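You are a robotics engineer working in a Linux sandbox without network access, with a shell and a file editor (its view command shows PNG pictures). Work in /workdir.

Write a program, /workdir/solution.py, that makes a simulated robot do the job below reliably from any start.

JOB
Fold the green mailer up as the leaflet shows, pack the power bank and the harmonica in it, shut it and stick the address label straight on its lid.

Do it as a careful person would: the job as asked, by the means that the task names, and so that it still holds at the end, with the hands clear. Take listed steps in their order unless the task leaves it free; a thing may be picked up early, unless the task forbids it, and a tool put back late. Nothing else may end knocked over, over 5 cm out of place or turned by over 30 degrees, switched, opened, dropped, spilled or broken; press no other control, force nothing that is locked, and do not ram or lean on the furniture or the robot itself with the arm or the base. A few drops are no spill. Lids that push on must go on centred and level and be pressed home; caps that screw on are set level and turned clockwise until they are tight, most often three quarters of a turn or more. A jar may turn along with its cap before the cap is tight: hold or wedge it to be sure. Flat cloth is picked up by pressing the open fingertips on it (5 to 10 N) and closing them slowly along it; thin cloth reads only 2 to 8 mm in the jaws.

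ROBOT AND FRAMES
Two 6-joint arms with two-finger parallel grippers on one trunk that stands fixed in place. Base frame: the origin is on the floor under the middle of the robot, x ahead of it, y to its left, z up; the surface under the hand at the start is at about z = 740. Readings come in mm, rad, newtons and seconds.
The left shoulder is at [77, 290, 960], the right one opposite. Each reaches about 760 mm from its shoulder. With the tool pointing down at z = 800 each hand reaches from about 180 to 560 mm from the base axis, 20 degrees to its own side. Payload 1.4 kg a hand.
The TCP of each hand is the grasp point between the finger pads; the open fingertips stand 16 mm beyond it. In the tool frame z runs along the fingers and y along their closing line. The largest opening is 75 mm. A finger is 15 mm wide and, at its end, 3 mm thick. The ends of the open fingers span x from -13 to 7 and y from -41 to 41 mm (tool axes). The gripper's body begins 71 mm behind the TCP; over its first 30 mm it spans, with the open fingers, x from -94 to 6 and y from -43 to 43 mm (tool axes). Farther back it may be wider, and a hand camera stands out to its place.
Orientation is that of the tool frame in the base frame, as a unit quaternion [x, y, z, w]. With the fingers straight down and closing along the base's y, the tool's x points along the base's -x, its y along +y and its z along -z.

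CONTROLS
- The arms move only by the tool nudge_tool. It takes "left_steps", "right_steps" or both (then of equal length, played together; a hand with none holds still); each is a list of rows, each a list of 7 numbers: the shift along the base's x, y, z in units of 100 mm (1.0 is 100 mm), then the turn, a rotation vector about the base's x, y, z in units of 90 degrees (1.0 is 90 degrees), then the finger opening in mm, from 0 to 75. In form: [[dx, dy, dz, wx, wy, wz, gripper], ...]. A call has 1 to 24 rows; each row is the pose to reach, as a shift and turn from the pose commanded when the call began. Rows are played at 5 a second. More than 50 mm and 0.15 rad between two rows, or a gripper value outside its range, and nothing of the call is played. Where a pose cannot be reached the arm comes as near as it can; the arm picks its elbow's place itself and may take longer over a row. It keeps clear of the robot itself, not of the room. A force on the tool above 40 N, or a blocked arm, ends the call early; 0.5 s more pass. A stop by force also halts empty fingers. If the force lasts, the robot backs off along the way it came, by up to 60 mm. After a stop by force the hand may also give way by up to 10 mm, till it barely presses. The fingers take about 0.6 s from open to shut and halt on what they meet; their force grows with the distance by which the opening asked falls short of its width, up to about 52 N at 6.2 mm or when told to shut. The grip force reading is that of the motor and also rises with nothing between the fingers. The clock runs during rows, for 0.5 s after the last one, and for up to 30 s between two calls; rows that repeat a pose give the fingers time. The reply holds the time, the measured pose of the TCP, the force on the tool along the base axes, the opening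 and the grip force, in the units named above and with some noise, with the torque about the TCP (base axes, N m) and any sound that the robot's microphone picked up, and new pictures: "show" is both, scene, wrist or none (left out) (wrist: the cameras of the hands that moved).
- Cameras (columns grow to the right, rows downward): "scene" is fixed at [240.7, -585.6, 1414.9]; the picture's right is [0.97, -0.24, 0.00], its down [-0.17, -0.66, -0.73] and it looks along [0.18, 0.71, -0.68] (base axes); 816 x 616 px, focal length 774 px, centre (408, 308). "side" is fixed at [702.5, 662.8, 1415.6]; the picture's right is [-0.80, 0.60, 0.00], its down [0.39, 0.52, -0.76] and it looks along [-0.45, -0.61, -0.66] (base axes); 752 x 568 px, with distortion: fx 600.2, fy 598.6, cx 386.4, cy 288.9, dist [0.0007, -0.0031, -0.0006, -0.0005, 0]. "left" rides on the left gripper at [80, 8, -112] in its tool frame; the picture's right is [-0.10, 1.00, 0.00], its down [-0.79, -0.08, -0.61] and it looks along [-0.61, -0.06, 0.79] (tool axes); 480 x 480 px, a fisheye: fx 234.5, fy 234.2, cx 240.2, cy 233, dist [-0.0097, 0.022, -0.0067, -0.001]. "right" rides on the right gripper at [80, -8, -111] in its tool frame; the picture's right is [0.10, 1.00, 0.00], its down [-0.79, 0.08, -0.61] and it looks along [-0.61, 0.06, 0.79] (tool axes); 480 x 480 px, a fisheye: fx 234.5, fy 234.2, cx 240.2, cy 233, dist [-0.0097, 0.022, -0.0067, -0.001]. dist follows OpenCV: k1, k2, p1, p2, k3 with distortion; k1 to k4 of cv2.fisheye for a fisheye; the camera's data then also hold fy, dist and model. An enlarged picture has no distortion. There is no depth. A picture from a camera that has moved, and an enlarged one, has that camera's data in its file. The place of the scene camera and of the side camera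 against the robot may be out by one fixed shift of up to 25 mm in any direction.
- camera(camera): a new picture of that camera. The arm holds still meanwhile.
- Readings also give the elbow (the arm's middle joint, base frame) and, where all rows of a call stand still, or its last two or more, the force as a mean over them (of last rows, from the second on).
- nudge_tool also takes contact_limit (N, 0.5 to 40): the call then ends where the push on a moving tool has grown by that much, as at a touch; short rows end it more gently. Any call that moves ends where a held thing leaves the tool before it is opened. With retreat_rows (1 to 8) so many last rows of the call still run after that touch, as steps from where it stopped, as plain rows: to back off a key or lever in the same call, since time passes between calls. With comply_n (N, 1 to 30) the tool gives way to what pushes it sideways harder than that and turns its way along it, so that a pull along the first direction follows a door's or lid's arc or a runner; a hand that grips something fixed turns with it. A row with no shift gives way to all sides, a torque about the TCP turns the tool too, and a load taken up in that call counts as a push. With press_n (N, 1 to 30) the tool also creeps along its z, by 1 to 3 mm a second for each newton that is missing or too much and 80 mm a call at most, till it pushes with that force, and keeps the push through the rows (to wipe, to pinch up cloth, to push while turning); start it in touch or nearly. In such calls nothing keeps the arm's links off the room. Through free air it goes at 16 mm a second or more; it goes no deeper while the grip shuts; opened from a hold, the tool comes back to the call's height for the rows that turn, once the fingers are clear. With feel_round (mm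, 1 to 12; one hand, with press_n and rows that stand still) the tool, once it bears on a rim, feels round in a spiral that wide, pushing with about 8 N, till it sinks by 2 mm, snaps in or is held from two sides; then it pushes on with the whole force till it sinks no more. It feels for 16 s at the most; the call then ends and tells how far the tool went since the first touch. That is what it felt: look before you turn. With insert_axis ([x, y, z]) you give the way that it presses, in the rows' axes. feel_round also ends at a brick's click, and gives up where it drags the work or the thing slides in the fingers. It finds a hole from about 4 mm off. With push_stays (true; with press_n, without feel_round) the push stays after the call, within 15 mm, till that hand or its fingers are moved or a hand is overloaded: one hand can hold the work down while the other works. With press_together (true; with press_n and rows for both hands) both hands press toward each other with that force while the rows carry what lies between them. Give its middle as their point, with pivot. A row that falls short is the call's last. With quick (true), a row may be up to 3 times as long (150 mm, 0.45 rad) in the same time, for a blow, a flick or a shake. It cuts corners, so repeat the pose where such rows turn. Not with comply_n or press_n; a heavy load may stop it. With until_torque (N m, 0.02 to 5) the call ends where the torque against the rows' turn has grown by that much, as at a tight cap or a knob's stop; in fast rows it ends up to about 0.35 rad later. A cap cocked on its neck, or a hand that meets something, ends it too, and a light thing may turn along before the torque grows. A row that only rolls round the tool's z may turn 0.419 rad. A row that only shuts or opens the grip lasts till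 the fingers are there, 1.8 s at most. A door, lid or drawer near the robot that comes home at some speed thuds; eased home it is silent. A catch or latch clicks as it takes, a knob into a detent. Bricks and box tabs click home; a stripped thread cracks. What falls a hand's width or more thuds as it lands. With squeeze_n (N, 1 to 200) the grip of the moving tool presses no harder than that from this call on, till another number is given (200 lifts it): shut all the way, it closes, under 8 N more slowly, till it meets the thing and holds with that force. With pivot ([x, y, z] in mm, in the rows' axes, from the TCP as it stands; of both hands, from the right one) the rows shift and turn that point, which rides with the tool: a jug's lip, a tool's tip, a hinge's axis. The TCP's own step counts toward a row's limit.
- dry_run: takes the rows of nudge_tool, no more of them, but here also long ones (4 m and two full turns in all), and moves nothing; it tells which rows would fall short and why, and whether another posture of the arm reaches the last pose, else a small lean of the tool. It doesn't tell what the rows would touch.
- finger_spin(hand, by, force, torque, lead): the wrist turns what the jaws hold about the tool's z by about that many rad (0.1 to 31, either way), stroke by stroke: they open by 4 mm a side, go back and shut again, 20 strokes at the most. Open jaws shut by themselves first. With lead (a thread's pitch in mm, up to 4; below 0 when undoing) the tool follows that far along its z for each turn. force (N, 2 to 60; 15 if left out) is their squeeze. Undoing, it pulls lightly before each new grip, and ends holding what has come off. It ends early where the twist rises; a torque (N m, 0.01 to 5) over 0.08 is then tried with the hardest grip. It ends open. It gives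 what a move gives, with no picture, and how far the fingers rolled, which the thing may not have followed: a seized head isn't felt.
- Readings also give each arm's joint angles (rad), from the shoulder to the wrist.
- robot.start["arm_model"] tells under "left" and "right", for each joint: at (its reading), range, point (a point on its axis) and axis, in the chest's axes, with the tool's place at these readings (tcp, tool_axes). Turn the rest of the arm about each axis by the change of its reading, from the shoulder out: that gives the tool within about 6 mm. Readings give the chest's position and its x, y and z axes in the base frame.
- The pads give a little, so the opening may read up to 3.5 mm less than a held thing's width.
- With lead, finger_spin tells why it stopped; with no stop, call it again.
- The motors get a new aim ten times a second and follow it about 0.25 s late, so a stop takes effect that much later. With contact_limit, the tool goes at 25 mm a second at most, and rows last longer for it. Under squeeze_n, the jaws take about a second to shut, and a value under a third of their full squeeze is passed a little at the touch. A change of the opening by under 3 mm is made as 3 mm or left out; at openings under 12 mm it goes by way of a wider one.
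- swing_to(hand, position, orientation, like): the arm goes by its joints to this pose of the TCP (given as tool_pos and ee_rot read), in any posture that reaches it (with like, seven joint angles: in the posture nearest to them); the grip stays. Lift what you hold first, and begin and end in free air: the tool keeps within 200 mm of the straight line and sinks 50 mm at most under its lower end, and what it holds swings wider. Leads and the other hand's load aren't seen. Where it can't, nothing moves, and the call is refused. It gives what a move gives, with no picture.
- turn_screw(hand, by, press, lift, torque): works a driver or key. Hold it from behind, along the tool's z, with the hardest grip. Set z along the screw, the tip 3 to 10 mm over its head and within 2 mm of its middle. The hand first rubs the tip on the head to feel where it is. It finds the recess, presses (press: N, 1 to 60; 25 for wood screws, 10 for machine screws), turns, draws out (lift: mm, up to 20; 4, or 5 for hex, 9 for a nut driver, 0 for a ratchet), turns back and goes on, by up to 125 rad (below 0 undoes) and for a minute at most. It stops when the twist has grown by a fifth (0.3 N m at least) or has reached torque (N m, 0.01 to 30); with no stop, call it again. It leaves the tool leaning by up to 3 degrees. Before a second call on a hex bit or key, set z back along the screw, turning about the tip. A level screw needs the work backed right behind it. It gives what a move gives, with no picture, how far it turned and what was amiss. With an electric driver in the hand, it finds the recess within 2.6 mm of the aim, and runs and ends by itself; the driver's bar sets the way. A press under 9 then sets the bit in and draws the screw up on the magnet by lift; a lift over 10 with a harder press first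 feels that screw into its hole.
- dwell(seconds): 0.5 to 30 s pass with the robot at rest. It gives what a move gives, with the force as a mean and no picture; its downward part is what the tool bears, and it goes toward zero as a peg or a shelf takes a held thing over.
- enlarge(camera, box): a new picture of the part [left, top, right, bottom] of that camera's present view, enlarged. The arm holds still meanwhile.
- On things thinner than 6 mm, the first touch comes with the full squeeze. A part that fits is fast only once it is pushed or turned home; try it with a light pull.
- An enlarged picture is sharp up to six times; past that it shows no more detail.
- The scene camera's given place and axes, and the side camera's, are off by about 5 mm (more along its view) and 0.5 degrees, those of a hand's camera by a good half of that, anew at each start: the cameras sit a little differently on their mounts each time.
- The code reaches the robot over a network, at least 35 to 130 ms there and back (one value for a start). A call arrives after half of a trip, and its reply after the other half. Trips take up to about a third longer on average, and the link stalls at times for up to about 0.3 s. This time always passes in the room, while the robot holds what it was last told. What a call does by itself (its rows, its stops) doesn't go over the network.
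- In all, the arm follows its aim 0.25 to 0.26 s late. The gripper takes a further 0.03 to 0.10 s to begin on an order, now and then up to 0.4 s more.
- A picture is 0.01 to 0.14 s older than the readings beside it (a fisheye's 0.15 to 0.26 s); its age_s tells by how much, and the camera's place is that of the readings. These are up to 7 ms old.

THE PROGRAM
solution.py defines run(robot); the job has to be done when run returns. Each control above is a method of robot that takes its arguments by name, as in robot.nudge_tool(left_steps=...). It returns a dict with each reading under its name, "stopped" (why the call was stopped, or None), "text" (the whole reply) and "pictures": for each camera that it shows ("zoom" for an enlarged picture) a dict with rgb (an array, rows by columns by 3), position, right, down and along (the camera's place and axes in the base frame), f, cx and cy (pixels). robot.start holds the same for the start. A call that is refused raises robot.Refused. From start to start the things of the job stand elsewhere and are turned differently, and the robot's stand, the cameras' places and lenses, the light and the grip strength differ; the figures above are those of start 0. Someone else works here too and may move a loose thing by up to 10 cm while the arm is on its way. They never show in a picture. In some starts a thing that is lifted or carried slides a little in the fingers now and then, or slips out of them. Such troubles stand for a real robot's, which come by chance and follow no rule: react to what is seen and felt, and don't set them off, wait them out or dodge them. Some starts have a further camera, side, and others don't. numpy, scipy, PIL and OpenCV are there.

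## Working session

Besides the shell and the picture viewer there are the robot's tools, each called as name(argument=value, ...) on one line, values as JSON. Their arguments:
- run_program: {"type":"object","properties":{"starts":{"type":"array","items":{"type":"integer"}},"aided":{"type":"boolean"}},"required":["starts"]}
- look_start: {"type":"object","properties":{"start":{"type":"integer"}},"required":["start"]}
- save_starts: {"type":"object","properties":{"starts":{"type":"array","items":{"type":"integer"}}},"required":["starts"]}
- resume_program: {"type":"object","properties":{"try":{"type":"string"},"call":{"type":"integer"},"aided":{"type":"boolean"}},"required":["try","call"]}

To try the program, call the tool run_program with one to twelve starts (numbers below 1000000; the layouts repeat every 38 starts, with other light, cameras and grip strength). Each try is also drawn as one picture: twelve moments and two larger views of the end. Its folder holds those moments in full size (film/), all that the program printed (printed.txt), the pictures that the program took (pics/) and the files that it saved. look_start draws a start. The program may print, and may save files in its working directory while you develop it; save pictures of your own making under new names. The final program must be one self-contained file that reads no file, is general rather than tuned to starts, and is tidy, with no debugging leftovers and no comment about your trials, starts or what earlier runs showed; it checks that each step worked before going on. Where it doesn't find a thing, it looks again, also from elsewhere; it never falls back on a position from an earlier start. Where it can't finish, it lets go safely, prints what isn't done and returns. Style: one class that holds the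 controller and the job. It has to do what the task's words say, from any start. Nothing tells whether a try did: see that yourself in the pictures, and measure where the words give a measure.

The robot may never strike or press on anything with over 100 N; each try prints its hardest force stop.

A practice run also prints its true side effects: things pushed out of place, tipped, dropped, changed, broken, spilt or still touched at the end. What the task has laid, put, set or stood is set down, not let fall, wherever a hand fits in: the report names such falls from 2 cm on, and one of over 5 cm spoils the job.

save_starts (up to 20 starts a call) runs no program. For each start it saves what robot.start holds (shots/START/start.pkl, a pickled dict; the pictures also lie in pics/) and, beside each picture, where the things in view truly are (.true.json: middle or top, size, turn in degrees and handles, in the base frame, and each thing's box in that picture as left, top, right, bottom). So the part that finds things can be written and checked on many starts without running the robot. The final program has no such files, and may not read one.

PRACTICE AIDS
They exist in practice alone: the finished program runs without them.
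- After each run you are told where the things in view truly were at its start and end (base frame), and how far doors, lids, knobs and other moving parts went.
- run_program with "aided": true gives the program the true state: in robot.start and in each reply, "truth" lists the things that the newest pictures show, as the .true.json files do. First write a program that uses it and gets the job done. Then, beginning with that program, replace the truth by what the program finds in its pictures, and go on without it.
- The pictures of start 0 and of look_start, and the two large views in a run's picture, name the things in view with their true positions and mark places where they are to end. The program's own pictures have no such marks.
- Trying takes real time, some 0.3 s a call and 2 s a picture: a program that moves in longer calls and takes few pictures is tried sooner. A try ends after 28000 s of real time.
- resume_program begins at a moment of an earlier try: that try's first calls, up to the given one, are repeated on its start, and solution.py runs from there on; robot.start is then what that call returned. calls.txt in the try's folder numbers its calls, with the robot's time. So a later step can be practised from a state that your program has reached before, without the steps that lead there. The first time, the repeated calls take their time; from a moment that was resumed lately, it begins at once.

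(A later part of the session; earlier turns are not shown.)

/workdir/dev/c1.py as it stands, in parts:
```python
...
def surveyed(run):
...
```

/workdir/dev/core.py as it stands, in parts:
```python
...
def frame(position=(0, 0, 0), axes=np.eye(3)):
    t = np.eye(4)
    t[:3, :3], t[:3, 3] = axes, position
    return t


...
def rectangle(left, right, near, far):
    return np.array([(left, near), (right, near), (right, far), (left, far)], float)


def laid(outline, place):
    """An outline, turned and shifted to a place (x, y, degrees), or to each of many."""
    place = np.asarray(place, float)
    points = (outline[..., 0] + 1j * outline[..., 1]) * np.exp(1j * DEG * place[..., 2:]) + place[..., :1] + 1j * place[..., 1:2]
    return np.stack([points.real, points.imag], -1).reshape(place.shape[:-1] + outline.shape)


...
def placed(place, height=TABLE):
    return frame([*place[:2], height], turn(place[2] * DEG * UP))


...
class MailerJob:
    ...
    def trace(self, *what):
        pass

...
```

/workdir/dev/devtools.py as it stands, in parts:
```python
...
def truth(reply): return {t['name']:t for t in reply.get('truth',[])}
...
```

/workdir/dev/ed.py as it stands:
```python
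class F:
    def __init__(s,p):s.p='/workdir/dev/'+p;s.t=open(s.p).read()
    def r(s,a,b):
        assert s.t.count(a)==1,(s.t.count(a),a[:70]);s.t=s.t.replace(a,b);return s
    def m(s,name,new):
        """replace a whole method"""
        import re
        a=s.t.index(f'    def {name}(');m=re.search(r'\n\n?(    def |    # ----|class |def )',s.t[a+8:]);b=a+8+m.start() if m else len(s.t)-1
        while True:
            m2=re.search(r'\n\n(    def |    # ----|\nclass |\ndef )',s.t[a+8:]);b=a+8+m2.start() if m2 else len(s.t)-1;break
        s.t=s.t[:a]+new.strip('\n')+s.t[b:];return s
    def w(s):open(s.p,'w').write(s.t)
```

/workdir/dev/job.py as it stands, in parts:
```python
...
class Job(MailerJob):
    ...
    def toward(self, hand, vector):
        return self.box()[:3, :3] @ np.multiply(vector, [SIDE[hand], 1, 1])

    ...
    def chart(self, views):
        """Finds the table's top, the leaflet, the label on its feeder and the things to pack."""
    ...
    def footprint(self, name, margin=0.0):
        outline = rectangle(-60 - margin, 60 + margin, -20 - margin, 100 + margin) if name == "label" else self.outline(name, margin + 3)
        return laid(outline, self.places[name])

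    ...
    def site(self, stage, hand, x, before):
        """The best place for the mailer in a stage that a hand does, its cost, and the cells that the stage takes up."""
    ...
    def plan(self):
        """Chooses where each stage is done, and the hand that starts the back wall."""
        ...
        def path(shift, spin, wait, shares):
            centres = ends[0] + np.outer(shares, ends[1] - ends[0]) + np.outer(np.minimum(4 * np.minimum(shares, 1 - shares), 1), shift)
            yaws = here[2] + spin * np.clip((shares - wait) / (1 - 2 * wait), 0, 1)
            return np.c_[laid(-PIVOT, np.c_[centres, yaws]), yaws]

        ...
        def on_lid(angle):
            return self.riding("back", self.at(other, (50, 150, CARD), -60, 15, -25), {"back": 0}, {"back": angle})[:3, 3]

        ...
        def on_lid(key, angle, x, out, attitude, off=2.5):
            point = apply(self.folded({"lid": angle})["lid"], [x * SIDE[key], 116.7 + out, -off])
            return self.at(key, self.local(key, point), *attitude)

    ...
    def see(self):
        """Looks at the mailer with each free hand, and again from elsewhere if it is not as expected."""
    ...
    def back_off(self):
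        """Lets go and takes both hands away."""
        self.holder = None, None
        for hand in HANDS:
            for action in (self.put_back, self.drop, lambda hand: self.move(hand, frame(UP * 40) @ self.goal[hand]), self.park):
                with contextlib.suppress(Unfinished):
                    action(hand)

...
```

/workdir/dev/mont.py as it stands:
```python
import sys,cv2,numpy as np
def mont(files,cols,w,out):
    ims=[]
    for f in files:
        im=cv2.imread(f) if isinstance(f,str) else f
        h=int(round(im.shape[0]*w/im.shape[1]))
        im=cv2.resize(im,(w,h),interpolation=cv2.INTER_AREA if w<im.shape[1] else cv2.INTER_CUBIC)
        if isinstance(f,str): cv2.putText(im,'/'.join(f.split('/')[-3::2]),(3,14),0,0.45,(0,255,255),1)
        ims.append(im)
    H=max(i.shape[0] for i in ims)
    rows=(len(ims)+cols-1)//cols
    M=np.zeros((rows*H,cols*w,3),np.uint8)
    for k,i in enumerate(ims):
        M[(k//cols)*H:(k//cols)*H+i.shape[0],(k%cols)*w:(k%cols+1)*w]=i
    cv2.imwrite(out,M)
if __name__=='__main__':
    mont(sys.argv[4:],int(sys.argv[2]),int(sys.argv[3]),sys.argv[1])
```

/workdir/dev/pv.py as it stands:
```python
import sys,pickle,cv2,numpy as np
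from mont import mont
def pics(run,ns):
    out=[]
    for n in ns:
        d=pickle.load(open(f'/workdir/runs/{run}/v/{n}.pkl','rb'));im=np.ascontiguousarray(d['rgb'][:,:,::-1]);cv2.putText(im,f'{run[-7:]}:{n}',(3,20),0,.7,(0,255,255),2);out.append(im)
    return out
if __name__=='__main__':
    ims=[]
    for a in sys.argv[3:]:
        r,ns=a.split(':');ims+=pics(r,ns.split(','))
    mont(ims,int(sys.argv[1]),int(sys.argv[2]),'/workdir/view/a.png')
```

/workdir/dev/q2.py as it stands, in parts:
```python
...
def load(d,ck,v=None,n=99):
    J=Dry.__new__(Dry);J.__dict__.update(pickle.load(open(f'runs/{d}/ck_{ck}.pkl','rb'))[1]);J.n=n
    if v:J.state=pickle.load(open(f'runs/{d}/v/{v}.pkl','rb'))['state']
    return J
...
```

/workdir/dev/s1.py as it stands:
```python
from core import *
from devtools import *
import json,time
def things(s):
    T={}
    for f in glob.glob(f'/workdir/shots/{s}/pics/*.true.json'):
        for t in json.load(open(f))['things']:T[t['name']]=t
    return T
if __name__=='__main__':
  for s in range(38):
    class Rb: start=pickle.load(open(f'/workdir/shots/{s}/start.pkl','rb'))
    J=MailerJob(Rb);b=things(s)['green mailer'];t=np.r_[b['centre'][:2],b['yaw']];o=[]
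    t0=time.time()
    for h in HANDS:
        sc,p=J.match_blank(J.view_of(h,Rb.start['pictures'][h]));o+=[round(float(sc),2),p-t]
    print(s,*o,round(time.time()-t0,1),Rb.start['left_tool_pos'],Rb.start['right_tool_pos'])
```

resume_program(try="072_start162", call=647, aided=true)

```text
start 162: the program ran to its end; ended at 1217 s after 47 calls; force stops 0; side effects: none; picture: runs/074_start162/film.png
truly, at the start (base frame, mm): green mailer middle [313.0, 17.0, 741.0], turned -108.0 degrees; power bank middle [501.0, 257.0, 749.0], turned 74.0 degrees; green mailer inside top [317.0, 16.0, 743.0], turned -108.0 degrees; harmonica middle [327.0, 340.0, 749.0], turned -142.0 degrees; address label middle [415.0, -309.0, 815.0], turned -53.0 degrees; green mailer right outer wall middle [271.0, -109.0, 741.0], turned to -0.0 degrees (shut 90.0, open 0.0); green mailer right wall top middle [261.0, -139.0, 741.0], turned to 0.0 degrees (shut 90.0, open 0.0); green mailer right front ear middle [191.0, -75.0, 741.0], turned to -0.0 degrees (shut 90.0, open 0.0); green mailer right inner wall middle [251.0, -170.0, 741.0], turned to 0.0 degrees (shut 90.0, open 0.0); green mailer right back ear middle [355.0, -130.0, 741.0], turned to 0.0 degrees (shut 90.0, open 0.0); green mailer front wall middle [230.0, 45.0, 741.0], turned to 0.0 degrees (shut 90.0, open 0.0); green mailer back wall middle [397.0, -11.0, 741.0], turned to -0.0 degrees (shut 90.0, open 0.0); green mailer right lid wing middle [444.0, -146.0, 741.0], turned to 0.0 degrees (shut 90.0, open 0.0); green mailer lid middle [479.0, -38.0, 741.0], turned to -0.0 degrees (shut 90.0, open 0.0); green mailer left outer wall middle [355.0, 143.0, 741.0], turned to -0.0 degrees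 (shut 90.0, open 0.0); green mailer left front ear middle [270.0, 164.0, 741.0], turned to -0.0 degrees (shut 90.0, open 0.0)
truly, at the end (base frame, mm): green mailer middle [385.0, 100.0, 741.0], turned -85.0 degrees; power bank middle [376.0, 148.0, 752.0], turned 3.0 degrees; green mailer inside top [389.0, 100.0, 743.0], turned -85.0 degrees; harmonica middle [385.0, 68.0, 752.0], turned 139.0 degrees; address label middle [415.0, -309.0, 815.0], turned -53.0 degrees; green mailer right wall top middle [394.0, 0.0, 800.0], turned to 89.9 degrees (shut 90.0, open 0.0); green mailer left wall top middle [377.0, 200.0, 799.0], turned to 93.7 degrees (shut 90.0, open 0.0); green mailer right outer wall middle [394.0, -3.0, 771.0], turned to 89.5 degrees (shut 90.0, open 0.0); green mailer left outer wall middle [376.0, 203.0, 771.0], turned to 89.5 degrees (shut 90.0, open 0.0); green mailer right inner wall middle [394.0, 4.0, 771.0], turned to 89.4 degrees (shut 90.0, open 0.0); green mailer left inner wall middle [377.0, 196.0, 771.0], turned to 85.6 degrees (shut 90.0, open 0.0); green mailer right lid wing middle [394.0, 10.0, 776.0], turned to 93.6 degrees (shut 90.0, open 0.0); green mailer left lid wing middle [378.0, 190.0, 776.0], turned to 93.9 degrees (shut 90.0, open 0.0); label feeder middle [448.0, -284.0, 777.0], turned -53.0 degrees; green mailer lid middle [386.0, 100.0, 797.0], turned to 91.5 degrees (shut 90.0, open 0.0); green mailer front wall middle [326.0, 95.0, 770.0], turned to 89.3 degrees (shut 90.0, open 0.0)
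truly, parts that move: green mailer right outer wall turns from 90 (shut) to 0 (open) degrees: -0 at the start, -0 to 89.5 on the way, 89.5 at the end; green mailer right wall top turns from 90 (shut) to 0 (open) degrees: 0 at the start, 0 to 89.9 on the way, 89.9 at the end; green mailer right front ear turns from 90 (shut) to 0 (open) degrees: -0 at the start, -0 to 89.5 on the way, 89.5 at the end; green mailer right inner wall turns from 90 (shut) to 0 (open) degrees: 0 at the start, 0 to 89.4 on the way, 89.4 at the end; green mailer right back ear turns from 90 (shut) to 0 (open) degrees: 0 at the start, 0 to 0 on the way, 0 at the end; green mailer front wall turns from 90 (shut) to 0 (open) degrees: 0 at the start, 0 to 90 on the way, 89.3 at the end; green mailer back wall turns from 90 (shut) to 0 (open) degrees: -0 at the start, -0 to 91.3 on the way, 90.8 at the end; green mailer right lid wing turns from 90 (shut) to 0 (open) degrees: 0 at the start, 0 to 93.7 on the way, 93.6 at the end
```

```bash
cd /workdir; cut -c1-150 runs/074_start162/log.txt | sed 's/[LR]wing:9.,\?//g' | head -40; cd dev; python pv.py 2 480 074_start162:$(ls ../runs/074_start162/v | sort -n | head -2 | sed 's/.pkl//' | paste -sd,) 073_start162:669,670
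```

```text
#647 t1144 STEP shut the lid
     40.65 0.04 1.0 err [0.3 0.2 0.1] {tuck:75,lid:41,} box(-2, 15, 0, 0)
     50.0 0.29 1.01 err [0.1 0.8 0.8] {tuck:75,lid:51,} box(-2, 15, 0, 0)
#653 lid drawn err [0.1 0.8 0.8] {tuck:75,lid:51,} box(-2, 15, 0, 0)
#660 lid held err [-0.9  3.3  0.1] {tuck:76,lid:51,} box(-2, 15, 0, 0)
     85.32 2.09 1.01 err [ 1.9 -5.2 -2.4] {tuck:81,lid:55,} box(-2, 15, 0, 0)
     102.0 3.89 1.38 err [ 1.6 -5.3 -1.8] {tuck:98,lid:56,} box(-2, 15, 0, 0)
#663 lid held err [ 0.7 -0.5 -1.7] {tuck:98,lid:57,} box(-2, 15, 0, 0)
     116.0 7.14 1.38 err [ 0.8 -8.5 -4.9] {tuck:109,lid:59,} box(-2, 15, 1, 0)
     116.0 6.77 2.67 err [ 1.6 -8.0 -4.5] {tuck:110,lid:59,} box(-2, 15, 1, 0)
     116.0 4.41 3.89 err [ 2.0 -5.5 -4.2] {tuck:115,lid:58,} box(-2, 15, 1, 0)
     116.0 2.23 4.68 err [ 2.0 -3.1 -3.3] {tuck:119,lid:58,} box(-2, 15, 1, 0)
     116.0 1.05 5.08 err [ 2.4 -1.7 -2.8] {tuck:120,lid:58,} box(-2, 15, 1, 0)
#668 tuck in err [ 2.4 -1.7 -2.8] {tuck:120,lid:58,} box(-2, 15, 1, 0)
#670 t1172 tuck seen 0.87 57.0 114.0 -48.48 62.91 [ 3.0 -2.7  0.1]
#671 both 59 err [ 6.7  0.3 -8.2] {tuck:119,lid:69,} box(-2, 14, 2, 0)
#671 both 59 err [ 2.5 -4.2 -4.9] {tuck:119,lid:69,} box(-2, 14, 2, 0)
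#672 both 67 err [ 7.9  0.8 -6.3] {tuck:113,lid:76,} box(-2, 14, 2, 0)
#672 both 67 err [ 3.4 -4.8 -7.1] {tuck:113,lid:76,} box(-2, 14, 2, 0)
#673 held err [ 2.7 -2.2 -4.5] {tuck:114,lid:76,} box(-2, 14, 2, 0)
#674 tuck left err [-1.1  4.3  3.8] {lid:84,tuck:95,} box(-6, -4, 5, 0)
     80 -10.8 3 err [ 12.3  -6.1 -10.8] {lid:88,tuck:92,} box(-6, -4, 5, 0)
     92 4.88 1.06 err [2.9 1.4 4.9] {lid:91,tuck:89,} box(-6, -5, 5, 0)
     92 4.46 1.94 err [2.8 1.1 4.5] {lid:91,tuck:89,} box(-6, -5, 5, 0)
     92 3.83 2.74 err [2.6 0.8 3.8] {lid:91,tuck:89,} box(-6, -5, 5, 0)
     92 3.55 3.43 err [2.5 0.6 3.6] {lid:91,tuck:89,} box(-6, -5, 5, 0)
     92 3.39 4.07 err [2.6 0.3 3.4] {lid:91,tuck:89,} box(-6, -5, 5, 0)
#680 lid down err [2.6 0.3 3.4] {lid:91,tuck:89,} box(-6, -5, 5, 0)
#682 lid down err [2.4 0.7 3.3] {lid:91,tuck:88,} box(-6, -5, 5, 0)
#684 lid free err [ 1.2  1.1 -0.2] {} box(-6, -5, 5, 0)
#694 see [371.1  98.2 -85.1] moved [-18.9   4.5   4.6] {lid:89,tuck:93,} 0.94 [69, 90, 118, 94] ERR [-13.9  -1.8  -0.1] 
END 694 1216.5
```

View /workdir/view/a.png

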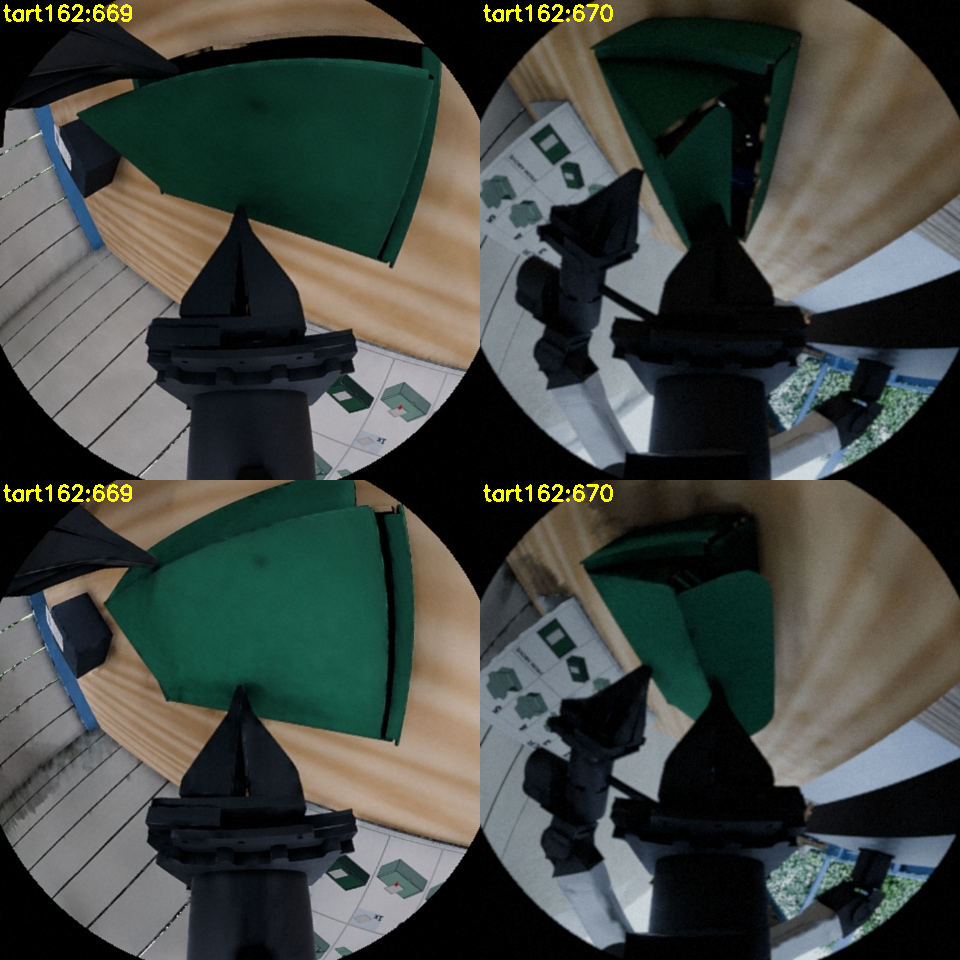

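```bash
cd /workdir; for d in runs/072_* runs/069_*; do grep -h " held err\|tuck left" $d/log.txt | grep -v "lid held\|label" | head -2 | sed 's/[LR]wing:9.,\?//g; s/#[0-9]* //' | tr '\n' ' '; echo; done | cut -c1-200
```

```text
held err [ 0.8  0.6 -4.7] {tuck:115,lid:74,} box(4, 0, -1, 0) tuck left err [1.5 3.9 2.3] {lid:81,tuck:97,} box(0, -9, 2, 0) 
held err [ 4.3  4.6 -4.8] {tuck:111,lid:74,} box(3, -17, -1, 0) tuck left err [-0.0  2.5  2.7] {lid:86,tuck:93,} box(4, -28, 0, 0) 
held err [ 3.7 -1.9 -3.8] {tuck:126,lid:66,} tuck left err [0.2 3.7 2.0] {lid:68,tuck:103,} 
held err [  3.7 -10.2  -6.0] {tuck:117,lid:74,} box(-1, 6, 2, 0) tuck left err [ 0.8  0.3 -0.9] {lid:78,tuck:99,} box(-3, -2, 4, 0) 
held err [ 3.6  2.0 -6.3] {tuck:110,lid:76,} box(2, -4, 0, 0) tuck left err [-0.6  2.3  2.6] {lid:89,tuck:90,} box(2, -12, 1, 0) 
held err [ 2.4 -2.9 -7.7] {tuck:66,lid:85,} box(0, 24, 6, 0) tuck left err [0.7 3.6 1.7] {lid:85,tuck:61,} box(-5, 6, 10, 0) 
held err [ 0.5  1.2 -4.1] {tuck:108,lid:74,} tuck left err [1.5 1.9 2.7] {lid:77,tuck:99,} box(-5, -28, 6, 0) 
held err [ 0.8 -1.6 -5.1] {tuck:114,lid:77,} box(-1, -2, 1, 0) tuck left err [0.0 5.9 2.4] {lid:84,tuck:95} box(-7, -18, 3, 0) 
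held err [-0.4 -2.6 -3.0] {tuck:123,lid:69,} box(0, -3, 0, 0) tuck left err [-0.3  6.6  3.9] {lid:87,tuck:93,} box(-1, -9, 1, 0) 
held err [ 2.1  0.9 -3.2] {tuck:107,lid:73,} box(-3, -5, 0, 0) tuck left err [-0.2  2.7 -0.0] {lid:86,tuck:94,} box(-5, -19, 3, 0) 
held err [ 4.3  5.6 -2.8] {tuck:109,lid:76,} box(1, -18, 0, 0) tuck left err [2.0 3.4 1.4] {lid:90,tuck:90,} box(1, -18, 0, 0) 
held err [ 3.1 -4.7 -5.2] {tuck:113,lid:74,} box(2, -3, 1, 0) tuck left err [0.1 3.5 2.4] {lid:84,tuck:95,} box(-5, -17, 5, 0) 
held err [ 1.9  1.0 -6.0] {tuck:110,lid:76,} box(2, -10, 0, 0) tuck left err [-0.8  3.8  2.0] {lid:90,tuck:90,} box(2, -11, 1, 0) 
```

```bash
cd /workdir; python - <<'E'
import sys;sys.path.insert(0,'/workdir/dev')
from ed import F
j=F('job.py')
j.r('''            return on_lid(other, angle, 5, 25, (-90, 36, 0), off), 0, self.toward(other, [0, -min(0.42 * force, 5), -force])''',
'''            forward = min(0.42 * force, np.interp(angle, [59, 70], [4.3, 2.5]))
            return on_lid(other, angle, 5, 25, (-90, 36, 0), off), 0, self.toward(other, [0, -forward, -force])''')
j.r('TUNE.get("light", 2.5)','2.5').r('TUNE = {}\n','')
j.r('return share < 0.5 or y > -54 and z > 50','return share < 0.5 or y > -58 and z > 46')
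j.w()
E
python - <<'E'
import json,glob,numpy as np
rows={}
for d in sorted(glob.glob('/workdir/shots/*')):
    T={}
    for f in glob.glob(d+'/pics/*.true.json'):
        j=json.load(open(f));j=j if isinstance(j,list) else j.get('things',j.get('truth'))
        T.update({t['name']:t for t in j})
    s=int(d.split('/')[-1])
    if s<38:rows[s]=[(*np.round(T[k]['centre'][:2]).astype(int).tolist(),round(T[k]['yaw'])) if k in T else None for k in('green mailer','address label','power bank','harmonica')]
for s in sorted(rows,key=lambda s:(rows[s][1] or (0,))[0])[:9]:print(s,rows[s])
print(sorted(r[1][1] for r in rows.values() if r[1]))
E
grep -v blank runs/067_start132/log.txt | head -24 | cut -c1-150; sed -n 20,45p dev/core.py; ls shots/18/pics
```

```text
18 [(287, -328, 53), None, (445, 79, -107), (309, 44, -133)]
31 [(265, -140, -74), (286, -507, -55), (283, 203, -51), (385, 143, -121)]
2 [(309, 52, -125), (345, -424, -111), (516, 180, 64), (320, 253, 163)]
29 [(404, -6, -78), (359, -351, -85), (446, 327, -57), (325, 286, -133)]
13 [(254, -54, -103), (366, -397, -73), (398, 293, -87), (229, 221, -140)]
6 [(305, -2, -74), (389, -367, -118), (417, 313, -159), (224, 297, -160)]
20 [(432, 22, -67), (391, -357, -71), (460, 340, -17), (291, 290, 119)]
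23 [(476, -82, -3), (406, -373, -94), (409, 312, -5), (462, 234, 19)]
10 [(313, 17, -108), (415, -309, -53), (501, 257, 74), (327, 340, -142)]
[-540, -526, -507, -493, -462, -437, -435, -427, -425, -424, -417, -400, -400, -397, -374, -373, -367, -357, -353, -351, -350, -347, -338, -331, -323, -309, -294, -291, -290, -286, -286, -278, -273, -248, -247, -240, -223]
#22 t49 leaflet 0.83 [ 560.0 -292.0 -128.0]
#22 t49 label 0.19 [ 280.0 -856.0  135.0]
#24 t55 label 0.23 [ 324.0 -856.0  140.0]
#27 t61 label 0.07 [ 596.0 -160.0  -55.0]
#29 t65 label 0.15 [ 728.0  176.0 -130.0]
#31 t69 label 0.07 [ 560.0 -100.0  150.0]
#33 t72 label 0.06 [ 632.0  228.0 -160.0]
#35 t76 label 0.07 [584.0 -72.0 140.0]
#36 t80 TROUBLE the label is not in sight
#68 t143 leaflet 0.88 [ 564.0 -292.0 -128.0]
#68 t143 label 0.19 [  56.0 -640.0  -80.0]
#70 t150 label 0.24 [ 328.0 -856.0  140.0]
#73 t156 label 0.07 [ 576.0 -124.0  -60.0]
#75 t159 label 0.1 [ 736.0  156.0 -180.0]
#77 t163 label 0.07 [552.0 -92.0 145.0]
#79 t166 label 0.04 [ 636.0  212.0 -180.0]
#81 t170 label 0.07 [584.0 -80.0 140.0]
#82 t174 TROUBLE the label is not in sight
#114 t237 leaflet 0.87 [ 564.0 -292.0 -128.0]
#114 t237 label 0.19 [  60.0 -640.0  -85.0]
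#116 t244 label 0.24 [ 328.0 -856.0  140.0]
#119 t250 label 0.08 [ 580.0 -116.0  -60.0]
#121 t253 label 0.13 [ 732.0  164.0 -175.0]
#123 t257 label 0.07 [ 556.0 -104.0  145.0]
ELBOW = 55 * DEG

CELL = 4.0
GRID = np.dstack(np.meshgrid(np.arange(-60, 1000, CELL), np.arange(-880, 800, CELL), indexing="ij"))
WIDEST = 62 * DEG
# How much a fit trusts the expected angle of a fold that has just been worked, and of one that was left alone.
WORKED, UNTOUCHED = 15, 30

# Half length, half width, and the heights of foot and top.
THINGS = {"power bank": (44, 23, TABLE, TABLE + 18), "harmonica": (46, 13, TABLE, TABLE + 18),
          "label": (28, 42, TABLE + 75, TABLE + 75)}
ITEMS = ("power bank", "harmonica")

# An arm's errors: joint zeros, backlash, sag, shift and turn of its foot, shift and turn of its camera.
ARM_MEAN = np.r_[0, 0, 0.7, 0, 0, 0, 0.15, 0.1, 0.03, 0.15, 0.13, 0.18, 0.05, -0.27, 0.85, 0.35,
                 0, 0, -1.5, 0, -0.75, 0, np.zeros(6)]
ARM_SPREAD = np.r_[0.6, 1, 1, 3.5, 2, 2.5, [0.04] * 6, 0.04, 0.08, 0.25, 0.25,
                   14, 8, 5, 0.7, 0.6, 0.3, 3, 3, 3, 0.25, 0.25, 0.25]
FRICTION = np.array([0.33, 1.35, 0.9, 1.15, 1.05, 0.88]) * DEG
STIFFNESS = np.array([80.0, 80.0, 80.0, 10.0, 10.0, 10.0]) * 1000


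def mirrored(points):
    return [(-x, y) for x, y in points[::-1]]


000_left.json
000_left.png
000_left.true.json
000_right.json
000_right.png
000_right.true.json
000_scene.json
000_scene.png
000_scene.true.json
000_side.json
000_side.png
000_side.true.json
```

View /workdir/shots/18/pics/000_scene.png

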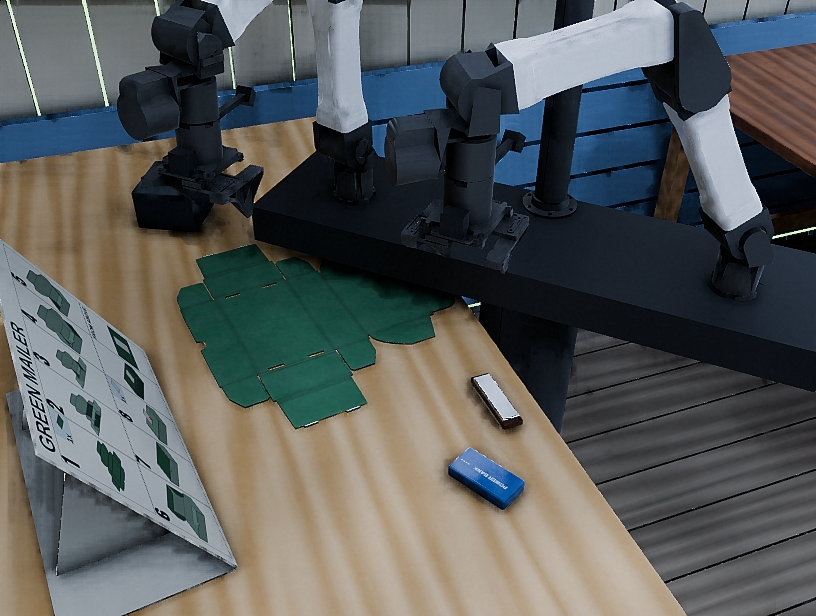

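```bash
cd /workdir/dev; export OMP_NUM_THREADS=1 OPENBLAS_NUM_THREADS=1; sed -n 1,22p c1.py; cat > p4.py <<'E'
from c1 import *
J,V=surveyed('067_start132');J.trace=lambda *a:print(a[0],*[np.round(x,2) if not isinstance(x,str) else x for x in a[2:]])
J.search=lambda n:J.places.__setitem__(n,np.array([65.,-614,-128]))
J.chart(V);J.obstacles['feeder']=(placed(J.places['label'])@frame([0,29,30]),np.array([68,78,53.0]))
J.plan();before=[400,0,0]
for st,h,x in(('walls','right',400),('back','left',345),('back','right',345),('side','left',395),('side','right',395),('lid','right',390)):
    p,c,_=J.site(st,h,x,before);before=p if st=='walls' else before;print(st,h,p,round(c,1))
im=np.zeros((*GRID.shape[:2],3),np.uint8);im[J.table>0]=(90,130,170);im[J.behind>0]//=2;im[J.needed>0]+=np.uint8([60,0,0])
def d(o,c):cv2.polylines(im,[((o-GRID[0,0])[:,::-1]/CELL).astype(np.int32)],True,c,1)
for o in BLANK:d(laid(o,J.state[BOX_AT]),(0,255,0));d(laid(o,J.sites['back']),(0,255,255))
for k in J.places:d(J.footprint(k),(255,255,255))
d(rectangle(-60,160,-500,500),(0,0,255))
cv2.imwrite('/workdir/view/a.png',cv2.resize(im[::-1,::-1],None,fx=2.5,fy=2.5,interpolation=0))
E
python p4.py; grep -h "label" ../runs/067_start132/calls.txt | head -2; python - <<'E'
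import pickle,glob
from devtools import truth
for f in sorted(glob.glob('/workdir/runs/067_start132/v/*.pkl'),key=lambda f:int(f.split('/')[-1][:-4]))[:16]:
    T=truth(pickle.load(open(f,'rb')));print(f.split('/')[-1],[(k,T[k]['centre'],T[k]['yaw']) for k in('address label','label feeder') if k in T])
E
```

```text
"""offline survey: rebuilds the estimate from the saved survey looks and charts"""
import sys,glob,os,time
from job import *
from devtools import *
from s1 import things
def surveyed(run):
    run='/workdir/runs/'+run;ck=sorted(glob.glob(run+'/ck_*.pkl'))[0]
    class Rb: start=None;Refused=Exception
    J=restore(Job,Rb,ck);ns=sorted(int(f[:-4]) for f in os.listdir(run+'/v'))
    D=[pickle.load(open(f'{run}/v/{n}.pkl','rb')) for n in ns[:9]]
    J.state=D[-1]['state'].copy() if 'state' in D[-1] else J.state
    V=[]
    for d in D[:8]:
        h=d['hand'];J.joints[h]=d['joints'];J.way[h]=d['way'];J.grip[h]=d['grip']
        if 'other' in d:J.joints[OTHER[h]],J.grip[OTHER[h]]=d['other']
        else:J.joints[OTHER[h]]=J.motors_for(OTHER[h],J.above(OTHER[h],290,340,950,180),J.joints[OTHER[h]])[0]
        J.read_tool=lambda h:J.chain(h,d['joints'])[0]
        V.append(J.view_of(h,dict(d['lens'],rgb=d['rgb'])))
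    J.state=D[7]['state'].copy();J.views=[V[0],V[1],V[4],V[5]];J.places={};J.obstacles={}
    return J,V
RUNS=[os.path.basename(r) for r in sorted(glob.glob('/workdir/runs/06[3-9]_*')+glob.glob('/workdir/runs/0[7-9]?_*')) if os.path.exists(r+'/v/21.pkl')]
def test(run):
leaflet 0.81 [ 556.0 -288.0 -128.0]
label 0.2 [ 264.0 -848.0  140.0]
power bank 0.88 [444.0  80.0  78.0]
harmonica 0.88 [304.0  40.0  48.0]
plan left [400.0  30.0 -99.0] [415.0 -10.0 -90.0] [415.0 -10.0 -90.0] [405.0 -30.0 -90.0] [400.0 -40.0 -90.0]
walls right [400.0  30.0 -99.0] 2.0
back left [415.0 -10.0 -90.0] 2.0
back right [ 405.0  110.0 -102.0] 22.2
side left [415.0 -10.0 -90.0] 0.2
side right [415.0 -10.0 -90.0] 0.2
lid right [410.0 -20.0 -90.0] 0.3
4.pkl [('address label', [65.0, -614.0, 815.0], -162.0)]
6.pkl [('address label', [65.0, -614.0, 815.0], -162.0)]
9.pkl [('address label', [65.0, -614.0, 815.0], -162.0)]
11.pkl [('address label', [65.0, -614.0, 815.0], -162.0)]
14.pkl [('address label', [65.0, -614.0, 815.0], -162.0)]
16.pkl [('address label', [65.0, -614.0, 815.0], -162.0)]
19.pkl [('address label', [65.0, -614.0, 815.0], -162.0)]
21.pkl [('address label', [65.0, -614.0, 815.0], -162.0)]
24.pkl [('address label', [65.0, -614.0, 815.0], -162.0), ('label feeder', [77.0, -654.0, 777.0], -162.0)]
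27.pkl [('address label', [65.0, -614.0, 815.0], -162.0)]
29.pkl [('address label', [65.0, -614.0, 815.0], -162.0)]
31.pkl [('address label', [65.0, -614.0, 815.0], -162.0)]
33.pkl [('address label', [65.0, -614.0, 815.0], -162.0)]
35.pkl [('address label', [65.0, -614.0, 815.0], -162.0)]
50.pkl [('address label', [65.0, -614.0, 815.0], -162.0)]
52.pkl [('address label', [65.0, -614.0, 815.0], -162.0)]
```

View /workdir/view/a.png

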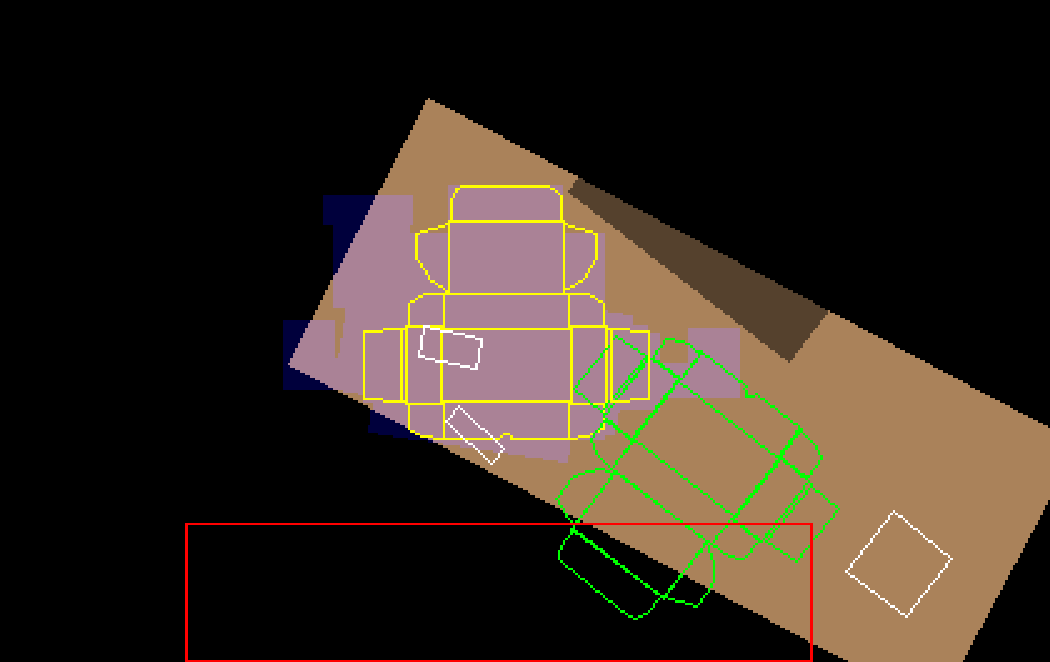

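```bash
cd /workdir/dev; export OMP_NUM_THREADS=1 OPENBLAS_NUM_THREADS=1; python - <<'E'
from ed import F
j=F('job.py')
j.r('''        for _ in range(3):
            if done():
                break
            self.trace("STEP", None, what)
''','''        for again in range(3):
            if done():
                break
            if again:
                print(f"Trying again to {what}.")
            self.trace("STEP", None, what)
''')
j.r('''            except Unfinished:
                self.trace("TROUBLE", None)
                self.back_off()
            self.see()''','''            except Unfinished as trouble:
                self.trace("TROUBLE", None)
                print(f"Backing off: {trouble}.")
                self.back_off()
            self.see()''')
j.r('''            except Unfinished:
                self.trace("TROUBLE", None)
                if not tries_left:
                    raise
''','''            except Unfinished as trouble:
                self.trace("TROUBLE", None)
                if not tries_left:
                    raise
                print(f"Looking over the table again: {trouble}.")
''')
j.w()
E
python build.py; awk 'length>130{n++} END{print n, NR}' final.py; awk 'length>130{print FILENAME":"FNR": "$0}' core.py job.py | grep -v "self.trace" | cut -c1-175
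```

```text
undefined set() False lines 2104 longest 153 over120 114
39 2104
core.py:285:     nearest, edge = (np.zeros(rays.shape[1], np.float32), np.zeros(rays.shape[1], bool)) if behind is None else map(np.copy, behind)
core.py:357:         """Joint angles within limits for a fingertip pose, and how far they miss it. The lean gives way to keep the elbow bent."""
core.py:411:             q, miss = min((q, miss), self.solve(hand, target, np.r_[q[0], 0.3, 1.9, 0, 1.57, 0], limits), key=lambda found: found[1])
core.py:552:                 stops[:0] = [frame(blend(last, pose, s)[:3, 3], self.chain(hand, first + s * way)[0][:3, :3]) for s in (0.25, 0.5, 0.75)]
core.py:554:                 count = max(np.linalg.norm(stop[:3, 3] - last[:3, 3]) / step, angle_between(last, stop) / min(0.12, step / 100), 1)
core.py:593:         own, other = hand_balls(round(self.grip[hand])), self.arm_balls(OTHER[hand], self.joints[OTHER[hand]], self.grip[OTHER[hand]])
core.py:727:         camera, (red, green, blue) = self.camera_pose(view, self.state), cv2.split(cv2.GaussianBlur(np.float32(view["rgb"]), (0, 0), 0.7))
core.py:730:         ridge = np.maximum((bright - 6) / 25 * (red > 0.9 * blue), np.minimum(warm / 0.22 - 0.5, bright / 6 - 0.3) * (red > 0.72 * blue))
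core.py:801:         trusts = {name: WORKED if abs(expected[k] - before[k]) > 2 else UNTOUCHED for name, k in FOLD_AT.items() if name.split()[0] in sides}
core.py:881:         image = {"power bank": 0.4 * np.clip(pale, 0, 3), "harmonica": 0.8 * np.clip(pale, -0.25, 1.5) + np.clip(2 * light, 2.2, 4) * 0.7,
core.py:893:             flat = (ways * [a, b])[:, None, None] + across[:, None, None] * np.linspace(0, 1, 8)[:, None, None] + ways[:, None, None] * offsets[:, None]
job.py:224:             for pose in ((340, 90, 930, 175, 0, 0), (380, 50, 890, 95, -25, 12), (390, 330, 900, 255, -25, -8), (300, 450, 910, 190, -5, -14)):
job.py:265:         outline = rectangle(-60 - margin, 60 + margin, -20 - margin, 100 + margin) if name == "label" else self.outline(name, margin + 3)
job.py:270:         taken = self.behind | drawn([self.footprint(other, 10 if other in ITEMS else 70) for other in self.places if other != name])
job.py:317:         return min((q - limits[:, 0]).min() / DEG - 1, (limits[:, 1] - q).min() / DEG - 1, q[2] / DEG - 50, gap) - max(miss - 1, 0)
job.py:324:         places = np.stack(np.meshgrid(x + np.arange(-40, 81, 10), np.arange(-220, 181, 10), np.arange(-102, -77, 3)), -1).reshape(-1, 3)
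job.py:327:         cost = shortfall(places[:, 0], x, 16) + ((places[:, 0] - x) / 50) ** 2 + (places[:, 1] / 110) ** 2 + (places[:, 1] / 165) ** 8
job.py:351:             centres = ends[0] + np.outer(shares, ends[1] - ends[0]) + np.outer(np.minimum(4 * np.minimum(shares, 1 - shares), 1), shift)
job.py:381:         left, right = ((cost + shortfall(-np.linalg.norm(world - self.model[hand]["point"][0, :2], axis=-1), -500, 25)).max(0) for hand in HANDS)
job.py:383:         cost += shortfall(np.linalg.norm(points[:, None] - points, axis=-1), 290, 130) + (((points[:, None] + points) / 300) ** 2).sum(-1) / 2
job.py:397:             self.play({hand: [(pose, 0, pull - force * UP) for pose, pull in zip(poses[hand], pulls[hand])] for hand in HANDS}, False)
job.py:403:                 poses[hand], pulls[hand] = poses[hand][-1:], [np.clip(pulls[hand][-1] + 0.15 * misses[hand], -0.6 * force, 0.6 * force)]
job.py:431:                 self.move(hand, frame(UP * 60) @ self.goal[hand], self.upright(hand, [*self.goal[hand][:2, 3], TABLE + 170]), rest=2)
job.py:449:         return max((min(self.ease_of(hand, frame(UP * z) @ self.grasp(place + [0, 0, flip], lean), 72) for z in (0, 90)) - abs(lean) / 10,
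job.py:469:         self.move(hand, frame((length - reach - 15) * way) @ pose, frame((length - reach - 15) * way + UP * 110) @ pose, step=12, rest=2)
job.py:493:                 pose = self.grasp([*self.places[name][:2], heading + wrapped(2 * (self.places[name][2] - heading)) / 2], lean, TABLE + min(self.rise, 0))
job.py:530:             others = distance_from(drawn([self.footprint(other, 60 * (other == "label")) for other in self.places if other != name]))
job.py:532:             cost = (shortfall(gap, 78, 5) + shortfall(self.table, 60, 8) + shortfall(others, 75, 8) + shortfall(distance_from(self.behind), 95, 10)
job.py:538:                                if all(self.ease_of(hand, self.grasp(spot + [0, 0, flip], angle), 72) > 3 for angle in (lean, lean_now))),
job.py:571:         rows = [(pose(x, -1), opening, self.toward(hand, [np.interp(x, [100, 125], [-6, -1]), 0, np.interp(x, [105, 135], [-2, -4])]))
job.py:676:         self.move(hand, self.goal[hand], opening=np.clip(self.reply[f"{hand}_opening"] + 12, 30, 75), rest=2, free=False, squeeze_n=200)
job.py:696:             return self.riding(name, self.at(hand, (99.9, 22, 28), -90, 0, -47), {"back": 90, name: 90}, {"back": wall, name: ear})
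job.py:835:         pose = self.grasp([*laid(np.array([x, y]), self.state[BOX_AT]), self.state[58] - 90 - SIDE[hand] * (heading + 90)], lean, TABLE + CARD + 1)
job.py:860:             return self.riding("tuck", self.at(hand, (55, 58.9, 204), 0, 25, 0), {"lid": 0, "tuck": 0}, {"lid": lid, "tuck": tuck})
job.py:1086:         self.move(hand, pose(slope + 4, slope + 5), pose(0.7 * slope, 0.5 * slope), pose(0.4 * slope, 0), pose(8, 0), step=3, free=False)
job.py:1092:         self.move(hand, frame(self.toward(hand, [0, -35, 6])) @ self.goal[hand], self.goal[hand] @ frame([0, 0, -80]), step=4, free=False)
job.py:1214:             self.attempt(f"flatten the {hand} wing", lambda: self.fold(f"{hand} wing") < 6, self.straighten_wing, hand, holder=holder)
job.py:1217:             self.attempt(f"latch the {hand} side", lambda: self.rolled(hand) and self.latched[hand] > 1, self.roll_side, hand, holder=holder)
job.py:1229:             self.attempt(f"fold the {hand} wing", self.beyond(f"{hand} wing", 76), self.fold_wing, hand, holder=(OTHER[hand], "front"))
```

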